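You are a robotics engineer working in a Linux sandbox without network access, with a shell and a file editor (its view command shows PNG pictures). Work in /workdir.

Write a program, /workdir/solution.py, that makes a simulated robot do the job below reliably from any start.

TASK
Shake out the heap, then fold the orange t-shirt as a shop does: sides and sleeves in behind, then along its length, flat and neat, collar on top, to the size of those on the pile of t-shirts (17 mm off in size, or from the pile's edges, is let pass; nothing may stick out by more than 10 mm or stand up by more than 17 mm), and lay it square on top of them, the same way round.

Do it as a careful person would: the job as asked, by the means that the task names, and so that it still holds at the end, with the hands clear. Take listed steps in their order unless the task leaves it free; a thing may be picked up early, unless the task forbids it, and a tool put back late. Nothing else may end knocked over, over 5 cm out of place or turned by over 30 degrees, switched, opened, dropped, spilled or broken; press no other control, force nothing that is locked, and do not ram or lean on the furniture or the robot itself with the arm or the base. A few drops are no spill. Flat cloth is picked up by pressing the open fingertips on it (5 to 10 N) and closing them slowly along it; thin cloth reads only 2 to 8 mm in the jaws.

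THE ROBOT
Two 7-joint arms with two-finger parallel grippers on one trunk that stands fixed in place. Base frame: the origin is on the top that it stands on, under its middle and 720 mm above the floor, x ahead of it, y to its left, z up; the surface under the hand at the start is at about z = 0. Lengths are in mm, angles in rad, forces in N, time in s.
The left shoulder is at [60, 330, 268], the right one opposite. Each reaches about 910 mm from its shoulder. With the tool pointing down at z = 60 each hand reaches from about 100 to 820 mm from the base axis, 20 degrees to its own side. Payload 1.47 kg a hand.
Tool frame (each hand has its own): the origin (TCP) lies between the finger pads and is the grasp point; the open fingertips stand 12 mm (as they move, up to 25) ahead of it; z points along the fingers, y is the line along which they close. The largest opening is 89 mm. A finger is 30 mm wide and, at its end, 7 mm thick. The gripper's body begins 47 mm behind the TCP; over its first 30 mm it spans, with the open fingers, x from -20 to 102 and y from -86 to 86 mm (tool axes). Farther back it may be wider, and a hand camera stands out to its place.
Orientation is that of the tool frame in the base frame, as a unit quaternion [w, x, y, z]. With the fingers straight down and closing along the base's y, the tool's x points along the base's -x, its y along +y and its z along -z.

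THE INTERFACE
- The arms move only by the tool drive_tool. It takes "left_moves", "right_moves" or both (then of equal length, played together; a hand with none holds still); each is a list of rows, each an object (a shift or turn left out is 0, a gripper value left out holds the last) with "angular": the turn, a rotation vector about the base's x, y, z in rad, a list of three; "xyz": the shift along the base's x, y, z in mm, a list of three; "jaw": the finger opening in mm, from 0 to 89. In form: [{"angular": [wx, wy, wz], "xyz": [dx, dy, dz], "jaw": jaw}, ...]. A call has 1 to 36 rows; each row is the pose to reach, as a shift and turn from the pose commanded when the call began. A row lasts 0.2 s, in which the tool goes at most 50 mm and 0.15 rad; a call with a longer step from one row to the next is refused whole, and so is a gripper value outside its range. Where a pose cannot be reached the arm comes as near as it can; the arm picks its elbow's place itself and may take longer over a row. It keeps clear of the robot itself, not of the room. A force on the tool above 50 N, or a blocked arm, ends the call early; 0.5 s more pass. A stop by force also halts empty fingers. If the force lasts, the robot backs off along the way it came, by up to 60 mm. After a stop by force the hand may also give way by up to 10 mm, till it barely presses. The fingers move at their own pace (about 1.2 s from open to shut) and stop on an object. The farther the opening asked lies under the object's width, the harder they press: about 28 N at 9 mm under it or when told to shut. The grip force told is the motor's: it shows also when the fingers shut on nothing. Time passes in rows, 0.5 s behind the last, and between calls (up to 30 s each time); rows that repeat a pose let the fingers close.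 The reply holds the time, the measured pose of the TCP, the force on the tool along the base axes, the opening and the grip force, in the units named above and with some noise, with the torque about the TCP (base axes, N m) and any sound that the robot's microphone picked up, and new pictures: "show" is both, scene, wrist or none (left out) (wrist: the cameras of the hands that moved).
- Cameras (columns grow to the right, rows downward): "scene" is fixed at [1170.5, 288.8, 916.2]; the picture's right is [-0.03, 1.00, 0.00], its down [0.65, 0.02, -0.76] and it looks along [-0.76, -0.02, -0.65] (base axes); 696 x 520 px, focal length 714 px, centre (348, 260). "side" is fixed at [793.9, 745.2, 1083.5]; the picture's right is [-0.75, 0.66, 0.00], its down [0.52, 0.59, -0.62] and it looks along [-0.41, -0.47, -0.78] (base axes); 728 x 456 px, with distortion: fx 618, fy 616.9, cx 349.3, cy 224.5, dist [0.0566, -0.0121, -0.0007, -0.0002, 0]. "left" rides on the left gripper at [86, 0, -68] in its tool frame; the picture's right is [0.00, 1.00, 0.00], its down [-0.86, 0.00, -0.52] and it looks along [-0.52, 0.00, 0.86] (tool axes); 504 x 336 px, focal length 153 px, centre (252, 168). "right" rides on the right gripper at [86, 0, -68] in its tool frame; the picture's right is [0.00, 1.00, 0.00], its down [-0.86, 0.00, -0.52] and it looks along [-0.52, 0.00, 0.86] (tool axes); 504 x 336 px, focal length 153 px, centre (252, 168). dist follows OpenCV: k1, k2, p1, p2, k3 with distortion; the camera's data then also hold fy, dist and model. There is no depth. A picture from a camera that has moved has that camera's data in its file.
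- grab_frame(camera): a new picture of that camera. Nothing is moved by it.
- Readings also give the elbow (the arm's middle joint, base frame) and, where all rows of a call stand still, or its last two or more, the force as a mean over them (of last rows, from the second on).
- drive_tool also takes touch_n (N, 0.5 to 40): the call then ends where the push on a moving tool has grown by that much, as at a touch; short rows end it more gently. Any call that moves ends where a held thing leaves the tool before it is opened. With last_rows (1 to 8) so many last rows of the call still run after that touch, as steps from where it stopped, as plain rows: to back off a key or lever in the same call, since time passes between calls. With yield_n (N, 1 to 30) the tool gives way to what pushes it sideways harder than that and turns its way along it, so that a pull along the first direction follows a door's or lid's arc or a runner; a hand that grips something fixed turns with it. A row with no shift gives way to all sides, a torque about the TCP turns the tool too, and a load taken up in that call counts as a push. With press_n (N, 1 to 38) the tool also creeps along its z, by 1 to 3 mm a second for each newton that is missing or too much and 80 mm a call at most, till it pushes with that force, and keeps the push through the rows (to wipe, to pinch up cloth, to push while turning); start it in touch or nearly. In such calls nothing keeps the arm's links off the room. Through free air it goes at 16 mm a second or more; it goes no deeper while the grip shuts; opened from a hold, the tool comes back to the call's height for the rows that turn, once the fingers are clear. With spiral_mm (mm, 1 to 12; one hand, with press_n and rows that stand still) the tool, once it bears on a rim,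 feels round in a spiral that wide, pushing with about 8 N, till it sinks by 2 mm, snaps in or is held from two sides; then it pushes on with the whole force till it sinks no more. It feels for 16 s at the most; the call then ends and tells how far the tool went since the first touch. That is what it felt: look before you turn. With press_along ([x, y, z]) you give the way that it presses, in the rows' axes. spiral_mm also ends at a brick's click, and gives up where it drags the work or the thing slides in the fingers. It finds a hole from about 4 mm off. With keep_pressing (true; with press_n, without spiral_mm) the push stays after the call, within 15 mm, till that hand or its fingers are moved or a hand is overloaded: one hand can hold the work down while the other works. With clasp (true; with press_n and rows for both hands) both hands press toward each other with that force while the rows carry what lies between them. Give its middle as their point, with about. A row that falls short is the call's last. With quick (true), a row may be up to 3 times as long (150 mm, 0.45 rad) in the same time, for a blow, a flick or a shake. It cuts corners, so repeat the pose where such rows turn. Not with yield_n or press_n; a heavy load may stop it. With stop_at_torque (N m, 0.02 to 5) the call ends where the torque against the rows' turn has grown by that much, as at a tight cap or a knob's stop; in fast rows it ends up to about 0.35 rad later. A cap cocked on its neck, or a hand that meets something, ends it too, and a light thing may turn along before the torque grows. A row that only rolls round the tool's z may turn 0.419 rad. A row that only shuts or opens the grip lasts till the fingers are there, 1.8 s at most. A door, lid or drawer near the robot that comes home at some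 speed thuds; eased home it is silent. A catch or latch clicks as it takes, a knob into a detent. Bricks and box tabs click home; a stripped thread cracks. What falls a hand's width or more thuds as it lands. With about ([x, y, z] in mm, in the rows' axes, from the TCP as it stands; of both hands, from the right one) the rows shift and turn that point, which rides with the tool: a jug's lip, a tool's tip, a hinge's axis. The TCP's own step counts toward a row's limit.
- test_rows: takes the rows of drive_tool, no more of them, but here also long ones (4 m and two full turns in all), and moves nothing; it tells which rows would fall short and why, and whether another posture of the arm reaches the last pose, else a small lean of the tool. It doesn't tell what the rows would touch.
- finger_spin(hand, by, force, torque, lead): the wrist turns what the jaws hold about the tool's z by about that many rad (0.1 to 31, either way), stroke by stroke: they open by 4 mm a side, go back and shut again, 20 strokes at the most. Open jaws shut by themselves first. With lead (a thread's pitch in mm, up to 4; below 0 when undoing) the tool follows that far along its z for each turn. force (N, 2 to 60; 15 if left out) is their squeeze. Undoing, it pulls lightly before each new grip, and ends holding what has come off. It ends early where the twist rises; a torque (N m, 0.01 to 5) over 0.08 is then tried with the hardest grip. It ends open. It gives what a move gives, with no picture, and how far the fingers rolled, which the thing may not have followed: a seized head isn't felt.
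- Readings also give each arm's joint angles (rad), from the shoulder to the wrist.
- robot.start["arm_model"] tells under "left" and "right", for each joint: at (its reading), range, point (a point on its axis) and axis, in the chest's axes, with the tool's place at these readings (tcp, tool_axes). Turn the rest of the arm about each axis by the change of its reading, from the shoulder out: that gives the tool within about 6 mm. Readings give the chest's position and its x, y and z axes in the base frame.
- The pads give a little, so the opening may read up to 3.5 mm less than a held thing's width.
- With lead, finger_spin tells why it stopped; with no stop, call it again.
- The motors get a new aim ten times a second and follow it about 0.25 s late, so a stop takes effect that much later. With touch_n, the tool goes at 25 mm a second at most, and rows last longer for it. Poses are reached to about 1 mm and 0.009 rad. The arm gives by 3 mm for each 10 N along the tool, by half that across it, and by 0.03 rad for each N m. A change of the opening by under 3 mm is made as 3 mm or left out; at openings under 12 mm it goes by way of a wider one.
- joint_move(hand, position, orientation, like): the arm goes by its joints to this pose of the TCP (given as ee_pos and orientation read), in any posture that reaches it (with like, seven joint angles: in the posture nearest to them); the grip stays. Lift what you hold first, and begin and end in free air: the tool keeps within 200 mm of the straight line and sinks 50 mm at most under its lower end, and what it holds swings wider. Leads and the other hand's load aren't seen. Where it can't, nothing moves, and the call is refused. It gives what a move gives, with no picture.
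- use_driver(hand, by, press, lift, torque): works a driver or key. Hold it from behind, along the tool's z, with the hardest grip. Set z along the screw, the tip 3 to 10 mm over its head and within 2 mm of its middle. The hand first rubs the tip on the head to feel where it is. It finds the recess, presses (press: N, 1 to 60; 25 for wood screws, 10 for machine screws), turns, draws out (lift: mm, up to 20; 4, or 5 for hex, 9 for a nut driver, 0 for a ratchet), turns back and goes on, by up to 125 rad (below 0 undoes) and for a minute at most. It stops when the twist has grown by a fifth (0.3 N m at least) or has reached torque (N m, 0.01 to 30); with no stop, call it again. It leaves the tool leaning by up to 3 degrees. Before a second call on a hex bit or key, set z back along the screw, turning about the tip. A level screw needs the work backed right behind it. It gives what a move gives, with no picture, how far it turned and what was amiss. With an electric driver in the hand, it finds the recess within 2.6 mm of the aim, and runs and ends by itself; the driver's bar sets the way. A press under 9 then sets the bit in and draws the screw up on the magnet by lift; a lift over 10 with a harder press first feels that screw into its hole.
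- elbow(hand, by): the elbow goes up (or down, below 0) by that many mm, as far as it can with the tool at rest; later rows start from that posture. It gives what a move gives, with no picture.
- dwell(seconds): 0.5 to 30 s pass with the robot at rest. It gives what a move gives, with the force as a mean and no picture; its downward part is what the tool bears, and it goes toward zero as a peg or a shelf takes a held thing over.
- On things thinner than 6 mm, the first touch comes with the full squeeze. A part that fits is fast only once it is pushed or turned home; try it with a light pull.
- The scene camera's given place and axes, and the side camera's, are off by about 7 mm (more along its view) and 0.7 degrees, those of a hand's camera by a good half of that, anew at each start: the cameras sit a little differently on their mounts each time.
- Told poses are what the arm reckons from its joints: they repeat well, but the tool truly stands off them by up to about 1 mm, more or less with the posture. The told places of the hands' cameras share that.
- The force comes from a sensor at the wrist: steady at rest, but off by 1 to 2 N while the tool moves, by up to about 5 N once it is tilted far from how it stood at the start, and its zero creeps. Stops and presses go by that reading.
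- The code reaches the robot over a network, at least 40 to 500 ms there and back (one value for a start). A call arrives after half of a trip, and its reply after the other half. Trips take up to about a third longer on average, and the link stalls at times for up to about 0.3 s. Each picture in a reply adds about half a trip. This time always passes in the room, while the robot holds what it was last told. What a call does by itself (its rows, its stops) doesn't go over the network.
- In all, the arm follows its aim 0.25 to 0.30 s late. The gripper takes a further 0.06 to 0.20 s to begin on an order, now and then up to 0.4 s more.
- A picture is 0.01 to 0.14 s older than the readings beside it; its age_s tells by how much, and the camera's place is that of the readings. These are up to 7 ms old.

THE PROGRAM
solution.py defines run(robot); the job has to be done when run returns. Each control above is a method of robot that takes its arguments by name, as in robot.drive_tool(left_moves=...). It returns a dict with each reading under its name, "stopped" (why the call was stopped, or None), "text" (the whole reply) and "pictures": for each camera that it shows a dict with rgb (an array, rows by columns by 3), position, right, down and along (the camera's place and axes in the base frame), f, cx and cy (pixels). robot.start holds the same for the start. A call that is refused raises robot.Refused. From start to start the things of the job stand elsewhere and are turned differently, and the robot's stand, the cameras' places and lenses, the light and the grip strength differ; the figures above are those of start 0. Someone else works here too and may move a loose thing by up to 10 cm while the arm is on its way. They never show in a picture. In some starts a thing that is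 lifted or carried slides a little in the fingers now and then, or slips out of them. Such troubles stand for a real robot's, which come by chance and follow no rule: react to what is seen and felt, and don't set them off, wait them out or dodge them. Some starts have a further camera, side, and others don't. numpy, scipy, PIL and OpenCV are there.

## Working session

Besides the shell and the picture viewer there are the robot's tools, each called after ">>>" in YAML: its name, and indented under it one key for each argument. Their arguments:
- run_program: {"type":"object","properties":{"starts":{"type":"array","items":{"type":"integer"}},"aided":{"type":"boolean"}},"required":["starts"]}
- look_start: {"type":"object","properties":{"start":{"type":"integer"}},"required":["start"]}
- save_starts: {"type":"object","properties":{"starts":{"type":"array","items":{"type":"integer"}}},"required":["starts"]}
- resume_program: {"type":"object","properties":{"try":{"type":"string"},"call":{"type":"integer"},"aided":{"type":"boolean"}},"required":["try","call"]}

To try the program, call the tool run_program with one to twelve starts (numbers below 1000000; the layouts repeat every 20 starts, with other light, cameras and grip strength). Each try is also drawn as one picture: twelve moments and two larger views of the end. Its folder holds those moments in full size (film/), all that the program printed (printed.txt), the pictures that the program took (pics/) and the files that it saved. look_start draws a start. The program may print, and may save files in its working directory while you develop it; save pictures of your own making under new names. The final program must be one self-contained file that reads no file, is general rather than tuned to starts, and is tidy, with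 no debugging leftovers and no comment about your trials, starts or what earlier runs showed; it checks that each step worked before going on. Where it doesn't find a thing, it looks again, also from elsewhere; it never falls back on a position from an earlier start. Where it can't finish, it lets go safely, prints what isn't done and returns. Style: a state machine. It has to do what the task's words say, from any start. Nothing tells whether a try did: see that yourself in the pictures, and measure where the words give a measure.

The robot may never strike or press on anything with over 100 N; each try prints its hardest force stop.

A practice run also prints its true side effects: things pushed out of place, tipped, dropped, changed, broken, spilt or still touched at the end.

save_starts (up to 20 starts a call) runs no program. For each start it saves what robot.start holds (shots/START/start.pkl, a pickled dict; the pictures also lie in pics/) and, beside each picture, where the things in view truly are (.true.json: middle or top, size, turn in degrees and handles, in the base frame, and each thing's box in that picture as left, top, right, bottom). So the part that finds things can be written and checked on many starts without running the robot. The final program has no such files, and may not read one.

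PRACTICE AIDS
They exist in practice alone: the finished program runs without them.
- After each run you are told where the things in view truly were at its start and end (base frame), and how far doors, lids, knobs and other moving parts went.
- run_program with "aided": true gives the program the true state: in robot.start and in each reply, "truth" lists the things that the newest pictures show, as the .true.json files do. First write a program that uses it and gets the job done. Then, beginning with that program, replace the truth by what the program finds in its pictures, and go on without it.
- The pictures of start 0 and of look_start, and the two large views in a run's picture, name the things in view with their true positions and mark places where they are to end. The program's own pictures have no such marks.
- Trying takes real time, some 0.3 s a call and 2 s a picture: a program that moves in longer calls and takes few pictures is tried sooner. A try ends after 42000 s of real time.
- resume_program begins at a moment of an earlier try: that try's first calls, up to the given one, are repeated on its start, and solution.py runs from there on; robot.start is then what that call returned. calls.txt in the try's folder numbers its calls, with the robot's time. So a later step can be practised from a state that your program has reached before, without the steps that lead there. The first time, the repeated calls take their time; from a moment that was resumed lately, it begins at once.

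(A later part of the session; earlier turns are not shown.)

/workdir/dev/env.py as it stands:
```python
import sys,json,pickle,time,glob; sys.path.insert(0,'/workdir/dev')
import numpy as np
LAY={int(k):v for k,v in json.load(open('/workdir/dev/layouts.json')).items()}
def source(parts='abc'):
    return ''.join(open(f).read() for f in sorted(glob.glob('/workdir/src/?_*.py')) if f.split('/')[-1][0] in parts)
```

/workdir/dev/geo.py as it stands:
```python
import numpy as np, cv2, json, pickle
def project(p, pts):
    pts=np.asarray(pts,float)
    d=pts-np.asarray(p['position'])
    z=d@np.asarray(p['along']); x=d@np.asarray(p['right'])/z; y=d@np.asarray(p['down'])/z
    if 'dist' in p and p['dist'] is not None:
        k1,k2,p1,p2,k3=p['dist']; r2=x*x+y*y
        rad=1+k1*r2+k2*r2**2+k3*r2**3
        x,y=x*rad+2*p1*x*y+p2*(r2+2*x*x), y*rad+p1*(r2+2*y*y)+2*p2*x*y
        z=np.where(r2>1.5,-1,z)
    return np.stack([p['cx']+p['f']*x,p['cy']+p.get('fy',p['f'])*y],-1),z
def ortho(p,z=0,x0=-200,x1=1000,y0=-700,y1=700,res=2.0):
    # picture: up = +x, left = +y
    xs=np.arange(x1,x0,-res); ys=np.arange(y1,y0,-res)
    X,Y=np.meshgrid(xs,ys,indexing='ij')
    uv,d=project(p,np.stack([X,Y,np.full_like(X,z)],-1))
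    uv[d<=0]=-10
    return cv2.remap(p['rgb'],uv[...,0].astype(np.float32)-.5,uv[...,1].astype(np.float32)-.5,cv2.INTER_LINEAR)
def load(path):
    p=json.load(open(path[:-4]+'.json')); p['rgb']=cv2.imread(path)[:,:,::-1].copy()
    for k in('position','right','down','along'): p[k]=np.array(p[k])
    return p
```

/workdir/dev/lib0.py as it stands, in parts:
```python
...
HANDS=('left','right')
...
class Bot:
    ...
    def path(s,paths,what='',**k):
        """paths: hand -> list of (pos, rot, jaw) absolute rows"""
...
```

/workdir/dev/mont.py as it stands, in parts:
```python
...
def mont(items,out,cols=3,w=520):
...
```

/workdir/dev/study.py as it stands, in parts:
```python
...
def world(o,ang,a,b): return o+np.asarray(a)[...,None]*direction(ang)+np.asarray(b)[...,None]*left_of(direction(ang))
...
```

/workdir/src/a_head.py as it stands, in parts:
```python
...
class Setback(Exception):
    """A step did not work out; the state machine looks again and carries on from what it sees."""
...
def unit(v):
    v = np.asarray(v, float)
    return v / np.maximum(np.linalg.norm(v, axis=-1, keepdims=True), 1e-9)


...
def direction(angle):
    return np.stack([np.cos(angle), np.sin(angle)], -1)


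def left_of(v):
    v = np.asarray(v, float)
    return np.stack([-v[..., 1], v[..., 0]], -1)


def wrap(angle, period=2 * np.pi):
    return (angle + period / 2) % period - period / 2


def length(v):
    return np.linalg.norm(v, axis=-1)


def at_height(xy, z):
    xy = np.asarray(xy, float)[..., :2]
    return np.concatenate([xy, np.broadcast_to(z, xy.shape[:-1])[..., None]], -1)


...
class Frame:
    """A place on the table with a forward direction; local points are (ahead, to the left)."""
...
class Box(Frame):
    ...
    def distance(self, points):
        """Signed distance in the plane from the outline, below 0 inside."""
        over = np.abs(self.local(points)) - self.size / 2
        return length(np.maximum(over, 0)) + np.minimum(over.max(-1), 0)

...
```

View /workdir/view/a.jpg

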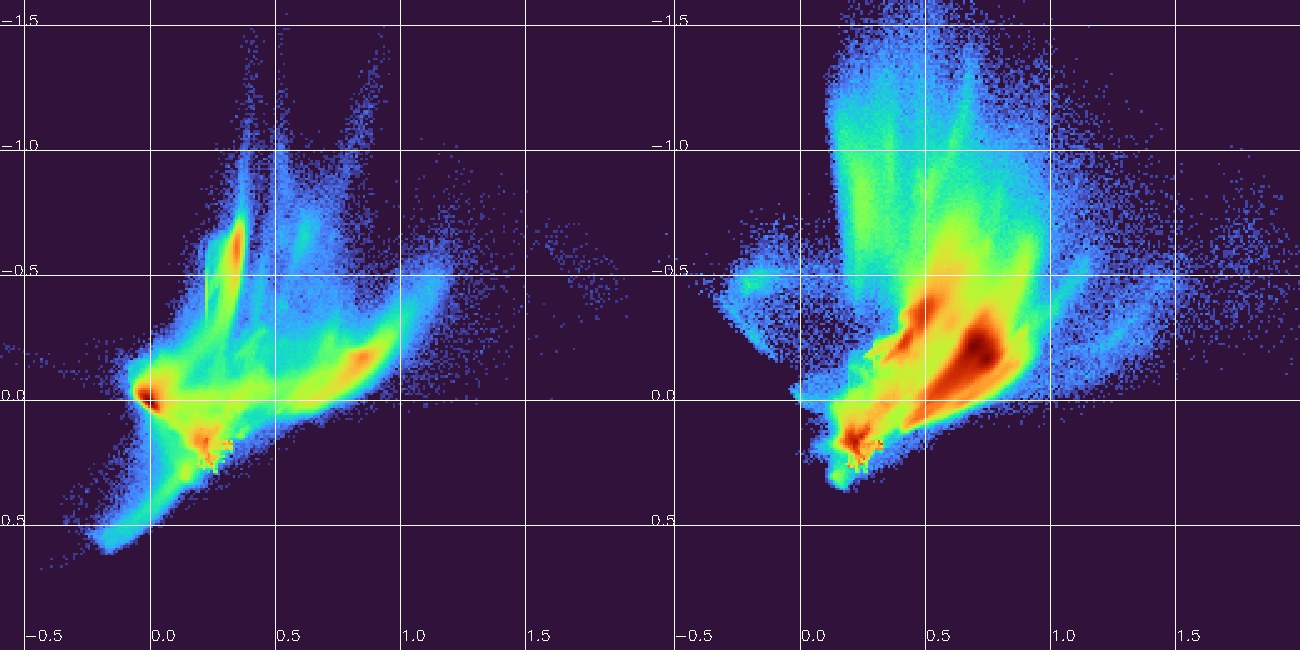

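```bash
cd /workdir; cat > src/d_see.py <<'E'

# ---------------------------------------------------------------- seeing

FLOOR_Z = -720.0
PILE_TOP = 42.0
ORANGE = 0.41            # redness half way between the table's and the shirt's


class View:
    """A picture, sorted by colour against the table's green, with its camera."""

    def __init__(self, picture):
        self.picture = {name: value for name, value in picture.items() if name != "rgb"}
        self.remount(np.zeros(6))
        rgb = cv2.GaussianBlur(np.asarray(picture["rgb"], np.float32), (0, 0), 0.6) + 4
        red, blue = np.log(rgb[..., 0] / rgb[..., 1]), np.log(rgb[..., 2] / rgb[..., 1])
        green = (red < -0.12) & (blue < 0) & (blue > -0.5) & (rgb[..., 1] > 50)
        cast = (np.median(red[green]), np.median(blue[green])) if green.sum() > 1500 else (-0.26, -0.23)
        red, blue, lit = red - cast[0], blue - cast[1], rgb.max(-1) > 42
        self.greenness = rgb[..., 1] - rgb[..., 0]
        self.brightness = rgb.mean(-1)
        self.redness = np.where(lit, red + 0.5 * blue, 0.2).astype(np.float32)
        self.table = lit & (red < 0.13) & (np.abs(blue) < 0.2) & (red + blue < 0.24)
        self.yellow = lit & (red > 0.15) & (blue < -0.3) & (self.redness < 0.3)
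        self.pale = (rgb.max(-1) > 90) & (red > 0.12) & (blue < -0.04) & (self.redness < 0.36)
        self.grey = lit & (red > 0.14) & (blue > 0.06) & (self.redness < ORANGE)

    def remount(self, error):
        """Corrects the camera's told place by a shift and a turn in its own axes."""
        axes = np.array([self.picture[name] for name in ("right", "down", "along")], float)
        self.position = np.array(self.picture["position"], float) + error[:3] @ axes
        self.axes = Rotation.from_rotvec(error[3:]).as_matrix() @ axes

    def project(self, points):
        p = self.picture
        local = (np.asarray(points, np.float32) - self.position.astype(np.float32)) @ self.axes.T.astype(np.float32)
        flat = local[..., :2] / np.maximum(local[..., 2:], 1.0)
        seen = local[..., 2] > 1.0
        if p.get("dist") is not None:
            k1, k2, p1, p2, k3 = p["dist"]
            x, y, r2 = flat[..., 0], flat[..., 1], np.minimum((flat ** 2).sum(-1), 4)
            flat = flat * (1 + r2 * (k1 + r2 * (k2 + r2 * k3)))[..., None] + np.stack(
                [2 * p1 * x * y + p2 * (r2 + 2 * x * x), p1 * (r2 + 2 * y * y) + 2 * p2 * x * y], -1)
            seen &= r2 < 1.5
        pixels = flat * [p["f"], p.get("fy") or p["f"]] + [p["cx"] - 0.5, p["cy"] - 0.5]
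        return np.where(seen[..., None], np.clip(pixels, -10, 5000), -10).astype(np.float32)

    def sample(self, image, pixels, outside=0.0):
        return cv2.remap(np.asarray(image, np.float32), pixels, None, cv2.INTER_LINEAR, borderValue=outside)

    def on_table(self, pixels):
        """Where the rays of a hand camera's pixels meet the table's plane."""
        p = self.picture
        rays = at_height((pixels - [p["cx"] - 0.5, p["cy"] - 0.5]) / p["f"], 1.0) @ self.axes
        return self.position[:2] - rays[:, :2] * self.position[2] / rays[:, 2:]


class Chart:
    """A square grid on a level plane, on which pictures are laid as seen from straight above."""

    def __init__(self, centre, reach, step):
        self.corner, self.step = np.asarray(centre, float) - reach, step
        ticks = np.arange(0, 2 * reach, step, dtype=np.float32)
        self.points = np.stack(np.meshgrid(ticks, ticks), -1) + self.corner.astype(np.float32)

    def read(self, image, points, outside=0):
        cells = np.round((np.asarray(points)[..., :2] - self.corner) / self.step).astype(int)
        inside = ((cells >= 0) & (cells < len(image))).all(-1)
        cells = np.clip(cells, 0, len(image) - 1)
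        return np.where(inside, image[cells[..., 1], cells[..., 0]], outside)

    def disc(self, mm):
        return cv2.getStructuringElement(cv2.MORPH_ELLIPSE, (2 * int(mm / self.step) + 1,) * 2)

    def opened(self, mask, mm):
        return cv2.morphologyEx(mask.astype(np.uint8), cv2.MORPH_OPEN, self.disc(mm)) > 0

    def closed(self, mask, mm):
        return cv2.morphologyEx(mask.astype(np.uint8), cv2.MORPH_CLOSE, self.disc(mm)) > 0

    def blob(self, mask):
        """The largest patch of a mask with its holes filled, and its outline; None if there is none."""
        contours, _ = cv2.findContours(mask.astype(np.uint8), cv2.RETR_EXTERNAL, cv2.CHAIN_APPROX_NONE)
        contour = max(contours, key=cv2.contourArea, default=None)
        if contour is None or cv2.contourArea(contour) * self.step ** 2 < 2000:
            return None
        filled = cv2.drawContours(np.zeros(mask.shape, np.uint8), [contour], -1, 1, -1) > 0
        return Patch(self, filled, contour[:, 0] * self.step + self.corner)


@dataclass
class Patch:
    """A thing's shape from above."""
    chart: Chart
    mask: np.ndarray
    outline: np.ndarray
    print_mask: np.ndarray = None

    @property
    def area(self):
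        return self.mask.sum() * self.chart.step ** 2

    @property
    def centre(self):
        return self.chart.points[self.mask].mean(0).astype(float)

    @property
    def print_area(self):
        return self.print_mask.sum() * self.chart.step ** 2

    def covers(self, points):
        return self.chart.read(self.mask, points) > 0

    def extent(self, frame, stations, axis, sign):
        """How far the shape reaches along one of a frame's axes, at stations on the other; NaN where it is absent."""
        ticks = np.arange(-600, 600, 1.0)
        local = np.stack(np.broadcast_arrays(ticks * sign, np.asarray(stations, float)[:, None]), -1)
        inside = self.covers(frame.world(local[..., ::-1] if axis else local))
        return np.where(inside.any(1), sign * (ticks[-1 - inside[:, ::-1].argmax(1)] + 0.5), np.nan)


def fit_line(stations, values):
    """Offset and slope of a line through most of the values."""
    stations, values = np.asarray(stations, float)[np.isfinite(values)], values[np.isfinite(values)]
    if len(values) < 3:
        raise Setback("an edge of the shirt is not to be seen")
    i, j = np.triu_indices(len(values), max(1, len(values) // 4))
    slope = np.median((values[j] - values[i]) / (stations[j] - stations[i]))
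    return np.median(values - slope * stations), slope


def square_up(patch, angle):
    """The rectangle of a folded shirt, from its two long edges and its ends."""
    frame = Frame(patch.centre, angle)
    for _ in range(2):
        ahead = frame.local(patch.outline)[:, 0]
        stations = np.linspace(ahead.min() + 25, ahead.max() - 45, 20)
        (left, left_slope), (right, right_slope) = (fit_line(stations, patch.extent(frame, stations, 1, s)) for s in (1, -1))
        frame = Frame(frame.world([0, (left + right) / 2]), frame.angle + np.arctan((left_slope + right_slope) / 2))
    across = np.linspace(-0.4, 0.4, 33) * (left - right)
    front = np.nanpercentile(patch.extent(frame, across, 0, 1), 92)
    back = np.nanmedian(patch.extent(frame, across, 0, -1))
    return Box(frame.world([(front + back) / 2, 0]), frame.angle, np.array([front - back, left - right]))


def collar_sign(patch, box):
    """Above 0 if the neck and the sloping shoulders are at the box's front end, below 0 if at its back."""
    across = np.linspace(-0.44, 0.44, 23) * box.size[1]
    ends = [sign * patch.extent(box, across, 0, sign) for sign in (1, -1)]
    neck, middle, shoulder = (np.abs(np.abs(across) / box.size[1] - share) < 0.05 for share in (0.27, 0.0, 0.44))
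    front, back = (2 * np.nanmean(end[neck]) - np.nanmean(end[middle]) - np.nanmean(end[shoulder]) for end in ends)
    return front - back


def find_pile(view, near):
    """The pile as a box that points where its collars point."""
    chart = Chart(near, 260, 1.0)
    pixels = view.project(at_height(chart.points, PILE_TOP - 8))
    top = chart.blob(chart.opened(view.sample(view.yellow, pixels) > 0.5, 4))
    if top is None or not 20000 < top.area < 70000:
        return None
    _, (a, b), degrees = cv2.minAreaRect(top.outline.astype(np.float32))
    angle = np.radians(degrees) + (np.pi / 2 if b > a else 0)
    box = square_up(top, angle)
    box = square_up(top, box.angle + (np.pi if collar_sign(top, box) < 0 else 0))
    box.top = PILE_TOP
    return box if top.area > 0.86 * box.size.prod() and 1.08 < box.size[0] / box.size[1] < 1.4 else None


def find_shirt(views, table, near, reach=480, z=3.0, step=1.5):
    """The orange shirt on the table, from the first view; the others fill in what it can't see
    and cut off what stands up and so hides the table behind it."""
    chart = Chart(near, reach, step)
    shape = chart.points.shape[:2]
    cloth, pale, known, bare = (np.zeros(shape, bool) for _ in range(4))
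    for view in views:
        pixels = view.project(at_height(chart.points, z))
        own_cloth, own_pale = view.sample(view.redness, pixels) > ORANGE, view.sample(view.pale, pixels) > 0.5
        own_bare = view.sample(view.table, pixels) > 0.5
        cloth |= own_cloth & ~known
        pale |= own_pale & ~known
        known |= chart.closed(own_cloth | own_pale | own_bare, 5)
        bare |= cv2.erode(own_bare.astype(np.uint8), chart.disc(5 + z / 2)) > 0
    on_table = table.distance(chart.points) < -3
    patch = chart.blob(chart.opened(cloth & on_table & ~bare, 3))
    if patch is not None:
        within = cv2.erode(chart.closed(patch.mask, 20).astype(np.uint8), chart.disc(4)) > 0
        patch.print_mask = chart.opened(pale & within, 1.5)
    return patch


class Room:
    """The table's outline, the furniture beside it, and the hand cameras' true places on their mounts."""

    def __init__(self, views):
        self.mounts = {hand: np.zeros(6) for hand in HANDS}
        self.edge_points = []
        self.table = self._rough_table([view for _, view in views])
        for reach in (45, 20):
            self.edge_points = []
            for hand, view in views:
                self._measure_edges(hand, view, reach)
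            self._adjust()
        self.chart = Chart([200, 0], 1100, 10.0)
        self.furniture = ndimage.distance_transform_edt(~self._find_furniture([view for _, view in views]), 10.0) - 5

    def furniture_distance(self, points):
        return self.chart.read(self.furniture, points)

    def add(self, hand, view):
        view.remount(self.mounts[hand])
        self._measure_edges(hand, view, 14)
        self._adjust()

    @staticmethod
    def _rough_table(views):
        chart = Chart([0, 0], 1300, 6.0)
        green, other = (np.zeros(chart.points.shape[:2]) for _ in range(2))
        for view in views:
            pixels = view.project(at_height(chart.points, 0))
            green += view.sample(view.table, pixels)
            other += view.sample(view.redness > ORANGE, pixels)
        top = chart.blob(chart.opened((green > 0.5) & (green > other), 20))
        if top is None:
            raise Setback("the table is not to be seen")
        edge = top.outline[chart.read(cv2.dilate(other, chart.disc(20)), top.outline) > 0.5]

        def rectangle(angle):
            local = Frame(np.zeros(2), angle).local(top.outline)
            low, high = np.percentile(local, [2, 98], 0)
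            return Box(Frame(np.zeros(2), angle).world((low + high) / 2), angle, high - low)

        return max(map(rectangle, np.radians(np.arange(0, 90, 0.5))),
                   key=lambda box: np.exp(-(box.distance(edge) / 15) ** 2).sum())

    def _sides(self, spacing):
        """For each side of the table: its number, points along it, and the way out."""
        corners = self.table.corners()
        for side, (a, b) in enumerate(zip(corners, np.roll(corners, -1, 0))):
            yield side, np.linspace(a, b, int(length(b - a) / spacing) + 1), left_of(unit(b - a))

    def _measure_edges(self, hand, view, reach):
        across = np.arange(-reach - 12, reach + 13.0)
        for side, points, outward in self._sides(20):
            points = points[2:-2][length(points[2:-2] - view.position[:2]) < 1.4 * view.position[2]]
            if len(points) == 0:
                continue
            pixels = view.project(at_height(points[:, None] + across[:, None] * outward, 0))
            profile = view.sample(view.greenness, pixels, np.nan)
            inner, outer = profile[:, :7].mean(1), profile[:, -7:].mean(1)
            clean = ((view.sample(view.table, pixels)[:, :7].min(1) > 0.9) & np.isfinite(profile).all(1)
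                     & (view.sample(view.redness, pixels)[:, -7:].min(1) > ORANGE))
            share = np.clip((profile - outer[:, None]) / np.maximum(inner - outer, 1)[:, None], 0.2, 0.8)
            crossing = across[0] - 0.5 + ((share - 0.2) / 0.6).sum(1)
            if clean.sum() >= 3:
                found = points[clean] + crossing[clean, None] * outward
                self.edge_points.append((hand, view, side, view.project(at_height(found, 0)).astype(float)))

    def _adjust(self):
        """Fits the table's sides and both mounts so that all pictures agree on the table's edges."""
        outward = self.table.angle + np.array([0, -0.5, 1, 0.5]) * np.pi
        offsets = direction(outward) @ self.table.origin + self.table.size[[0, 1, 0, 1]] / 2
        spread = np.tile([3.0] * 3 + [0.006] * 3, 2)

        def misses(x):
            found = [x[5:], x[:5] / 100]
            for hand, view, side, pixels in self.edge_points:
                view.remount((x[5:] * spread).reshape(2, 6)[HANDS.index(hand)])
                normal = direction(outward[side] + x[4] / 500)
                found.append((view.on_table(pixels) @ normal - offsets[side] - x[side]) / 2)
            return np.concatenate(found)

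        guess = np.concatenate([np.zeros(5), np.concatenate([self.mounts[hand] for hand in HANDS]) / spread])
        x = least_squares(misses, guess, loss="soft_l1", max_nfev=12).x
        misses(x)
        self.mounts = dict(zip(HANDS, (x[5:] * spread).reshape(2, 6)))
        reach, angle = offsets + x[:4], self.table.angle + x[4] / 500
        middle = Frame(np.zeros(2), angle).world([(reach[0] - reach[2]) / 2, (reach[3] - reach[1]) / 2])
        self.table = Box(middle, angle, np.array([reach[0] + reach[2], reach[1] + reach[3]]))

    def _find_furniture(self, views):
        """Everything beyond those stretches of the table's edge beside which no picture shows the floor."""
        blocked = np.zeros(self.chart.points.shape[:2], bool)
        away = np.arange(20, 400, 20.0)
        for _, points, outward in self._sides(10):
            free = np.zeros(len(points), bool)
            floor = at_height(points[:, None] + away[:, None] * outward, FLOOR_Z)
            for view in views:
                pixels = view.project(floor)
                passing = view.position + (floor - view.position) * view.position[2] / (view.position[2] - FLOOR_Z)
                redness = view.sample(view.redness, pixels, np.nan)
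                visible = (self.table.distance(passing) > 12) & np.isfinite(redness)
                free |= (visible.sum(1) >= 4) & (((redness > ORANGE) & visible).sum(1) > 0.75 * visible.sum(1))
            free = ndimage.median_filter(free, 9, mode="nearest")
            offset = self.chart.points - points[0]
            place = np.round(offset @ unit(points[-1] - points[0]) / length(points[1] - points[0])).astype(int)
            blocked |= (offset @ outward > 0) & ~free[np.clip(place, 0, len(free) - 1)] & (place >= 0) & (place < len(free))
        return blocked

E
cat > /tmp/q.py <<'E'
import sys; sys.path.insert(0,'dev')
from env import *; exec(source('abcd'))
from geo import load; from mont import mont
it=[]
for s in(0,1,2,3,4,7,13,14):
    V=[(h,View(load(f))) for h in HANDS for f in sorted(glob.glob(f'runs/006_start{s}/pics/*_{h}.png'))]
    t=time.time(); R=Room(V); l=LAY[s]
    c=R.table.corners(); i=np.argmin(length(c-l['corner']))
    pv=[v for h,v in V if h=='right'][2]; p=find_pile(pv,l['pile']); F=Frame(np.array(l['pile'],float),np.radians(l['pyaw']+90))
    print(s,'t %.1f'%(time.time()-t),np.round(c[i]-l['corner']),np.round(R.table.size),[np.round(m*[1,1,1,57,57,57],1).tolist() for m in R.mounts.values()],p and (np.round(F.local(p.origin),1),round(np.degrees(wrap(p.angle-F.angle)),1),np.round(p.size)),[len(e[3]) for e in R.edge_points].__len__())
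    v=V[1][1]; pts=R.chart.points; px=v.project(at_height(pts,0)); im=cv2.remap(load(sorted(glob.glob(f'runs/006_start{s}/pics/*_left.png'))[1])['rgb'][:,:,::-1].copy(),px,None,1)
    im[R.furniture<0]//=2; im[R.furniture<0,0]+=120; im[abs(R.table.distance(pts))<5]=255
    T=Frame(np.array(l['corner']),l['ang']); im[length(pts-T.world([-531,7]))<15]=(0,0,255)
    it.append((np.ascontiguousarray(im.transpose(1,0,2)[::-1,::-1]),str(s)))
mont(it,'view/a.jpg',4,380)
E
python3 /tmp/q.py
```

```text
0 t 1.3 [ 3. -4.] [1208.  802.] [[-4.3, 1.3, -4.7, -0.5, -0.5, -0.0], [0.0, 3.7, -3.9, 0.3, 0.4, 0.2]] (array([-2.1,  1.9]), np.float64(1.1), array([215., 176.])) 16
1 t 1.0 [-1.  3.] [ 805. 1195.] [[0.3, -2.6, 5.5, 0.1, 0.1, 0.3], [-6.1, 0.9, -3.1, -0.0, -0.1, 0.3]] (array([-0.6,  2. ]), np.float64(1.7), array([216., 180.])) 12
2 t 0.9 [-5. -2.] [1199.  805.] [[-4.1, -0.8, -0.8, -0.2, 0.0, 0.1], [-0.3, -0.2, -2.8, -0.3, 0.4, -0.1]] (array([-1. ,  2.1]), np.float64(0.6), array([218., 179.])) 14
3 t 1.1 [2. 2.] [1196.  802.] [[1.9, 8.0, -2.1, -0.3, -0.3, -0.4], [1.8, 2.1, -0.9, -0.1, 0.0, 0.3]] (array([-1.2,  0.9]), np.float64(1.0), array([215., 177.])) 16
4 t 1.1 [5. 1.] [ 801. 1190.] [[4.5, 10.2, -1.8, -0.4, -0.0, -0.0], [11.2, 9.4, 0.5, -0.3, 0.8, 0.6]] (array([-4.3, -3. ]), np.float64(1.6), array([214., 175.])) 12
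7 t 0.9 [0. 5.] [ 803. 1204.] [[5.7, 1.1, -5.5, -0.2, 0.2, -0.2], [-0.4, -0.9, 6.5, -0.0, -0.1, 0.1]] (array([-0.3,  2.2]), np.float64(0.4), array([215., 178.])) 14
13 t 0.8 [-4. -1.] [ 803. 1208.] [[-1.6, -0.9, 3.4, -0.2, -0.1, -0.3], [22.1, -6.3, 23.6, 1.0, 1.5, -0.8]] (array([  6.7, -19.6]), np.float64(0.7), array([199., 163.])) 13
14 t 0.8 [3. 0.] [ 821. 1209.] [[2.5, 4.1, -1.0, -0.4, 0.2, -0.0], [-3.3, 8.9, -6.2, -0.1, -0.1, -0.1]] (array([-1.6,  1.5]), np.float64(1.1), array([217., 178.])) 11
```

View /workdir/view/a.jpg

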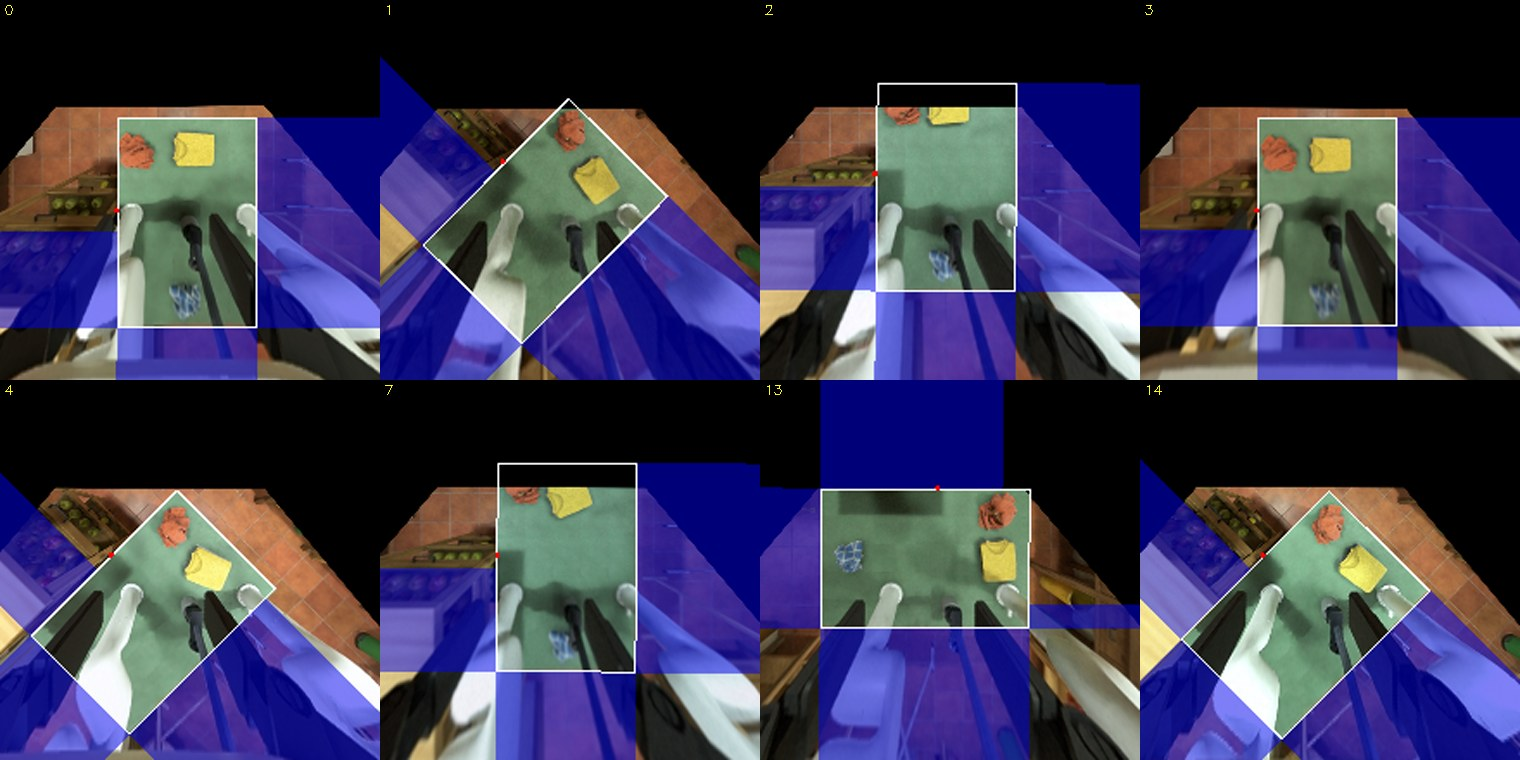

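```bash
cd /workdir; python3 - <<'E'
s=open('src/d_see.py').read()
a=s.index("            if clean.sum() >= 3:"); b=s.index("    def _adjust")
s=s[:a]+'''            if clean.sum() < 8:
                continue
            stations = length(points - points[0])
            offset, slope = fit_line(stations[clean], crossing[clean])
            straight = clean & (np.abs(crossing - offset - slope * stations) < 1.5)
            if straight.sum() >= max(8, 0.6 * clean.sum()) and abs(slope) < 0.04:
                ends = np.flatnonzero(straight)[[0, -1]]
                found = points[ends] + (offset + slope * stations[ends, None]) * outward
                self.edge_points.append((hand, view, side, view.project(at_height(found, 0)).astype(float)))

'''+s[b:]
s=s.replace("- offsets[side] - x[side]) / 2)","- offsets[side] - x[side]) / 1.2)")
s=s.replace("""            found = [x[5:], x[:5] / 100]
""","""            found = []
""").replace("""            return np.concatenate(found)

        guess""","""            found = np.concatenate(found + [[]])
            return np.concatenate([x[5:], x[:5] / 100, found / (1 + found ** 2 / 4) ** 0.25])

        guess""").replace('least_squares(misses, guess, loss="soft_l1", max_nfev=12)','least_squares(misses, guess, max_nfev=12)')
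s=s.replace("free = ndimage.median_filter(free, 9, mode=\"nearest\")","free = ndimage.minimum_filter(ndimage.median_filter(free, 9, mode=\"nearest\"), 21, mode=\"nearest\")")
s=s.replace('''beside which no picture shows the floor."""''','''beside which no picture shows the floor,
        and a hand's width more, since furniture overhangs its feet."""''')
open('src/d_see.py','w').write(s)
q=open('/tmp/q.py').read()
q=q.replace("[len(e[3]) for e in R.edge_points].__len__())","[(e[0][0],e[2],np.round(R.table.distance(e[1].on_table(e[3]))).astype(int).tolist()) for e in R.edge_points] if s in(13,4) else len(R.edge_points))")
open('/tmp/q.py','w').write(q)
E
python3 /tmp/q.py
```

```text
0 t 1.1 [ 2. -8.] [1206.  795.] [[0.8, -0.6, -1.8, -0.4, -0.3, 0.0], [-1.9, 2.0, -1.1, 0.4, 0.4, 0.1]] (array([-0.1,  1.8]), np.float64(1.0), array([213., 175.])) 11
1 t 0.9 [-1.  1.] [ 803. 1194.] [[-0.1, -2.3, 4.2, 0.0, 0.2, 0.1], [-3.5, 1.3, -1.5, -0.0, 0.2, 0.2]] (array([-0.4,  0.8]), np.float64(1.5), array([215., 179.])) 12
2 t 0.9 [-5. -3.] [1199.  803.] [[-3.0, -1.6, -0.5, -0.2, 0.1, 0.1], [-0.6, -1.0, -2.3, -0.2, 0.4, -0.1]] (array([-1.2,  2.2]), np.float64(0.6), array([217., 179.])) 13
3 t 0.9 [1. 2.] [1196.  801.] [[2.4, 5.0, -1.2, -0.0, -0.3, -0.4], [0.3, 0.5, 0.5, 0.0, -0.0, 0.3]] (array([-0.3,  0.6]), np.float64(0.9), array([214., 176.])) 10
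4 t 0.8 [3. 2.] [ 794. 1187.] [[4.1, 6.1, 0.1, 0.0, 0.0, -0.0], [1.6, 3.6, -0.8, 0.1, -0.2, 0.1]] (array([ 0.1, -0.5]), np.float64(1.3), array([214., 174.])) [('l', 0, [0, 0]), ('l', 1, [0, 0]), ('l', 0, [1, -1]), ('l', 1, [-1, 0]), ('l', 0, [2, -1]), ('l', 1, [-1, 2]), ('r', 1, [0, 0]), ('r', 1, [1, 0]), ('r', 1, [-1, 0])]
7 t 1.0 [2. 6.] [ 805. 1205.] [[1.9, 0.4, -4.3, -0.2, -0.0, -0.3], [0.2, -1.5, 5.1, 0.0, -0.0, 0.0]] (array([-0.3,  1.9]), np.float64(0.4), array([217., 178.])) 12
13 t 1.2 [-3. -1.] [ 803. 1208.] [[-0.7, -1.4, 3.0, -0.1, -0.1, -0.2], [-1.3, 0.6, 0.2, -0.0, 0.3, -0.2]] (array([-0.1, -3.6]), np.float64(1.6), array([215., 177.])) [('l', 0, [1, -1]), ('l', 1, [0, 0]), ('l', 1, [0, 0]), ('l', 2, [-2, 0]), ('l', 3, [1, 1]), ('l', 0, [0, 0]), ('l', 2, [1, 0]), ('l', 3, [-1, 0]), ('r', 1, [0, 0]), ('r', 2, [0, 0]), ('r', 1, [0, 0])]
14 t 1.0 [1. 1.] [ 820. 1207.] [[2.7, 2.5, 1.9, -0.4, 0.2, -0.0], [-2.0, 4.5, -2.4, 0.1, 0.2, -0.1]] (array([2. , 0.8]), np.float64(1.0), array([213., 175.])) 9
```

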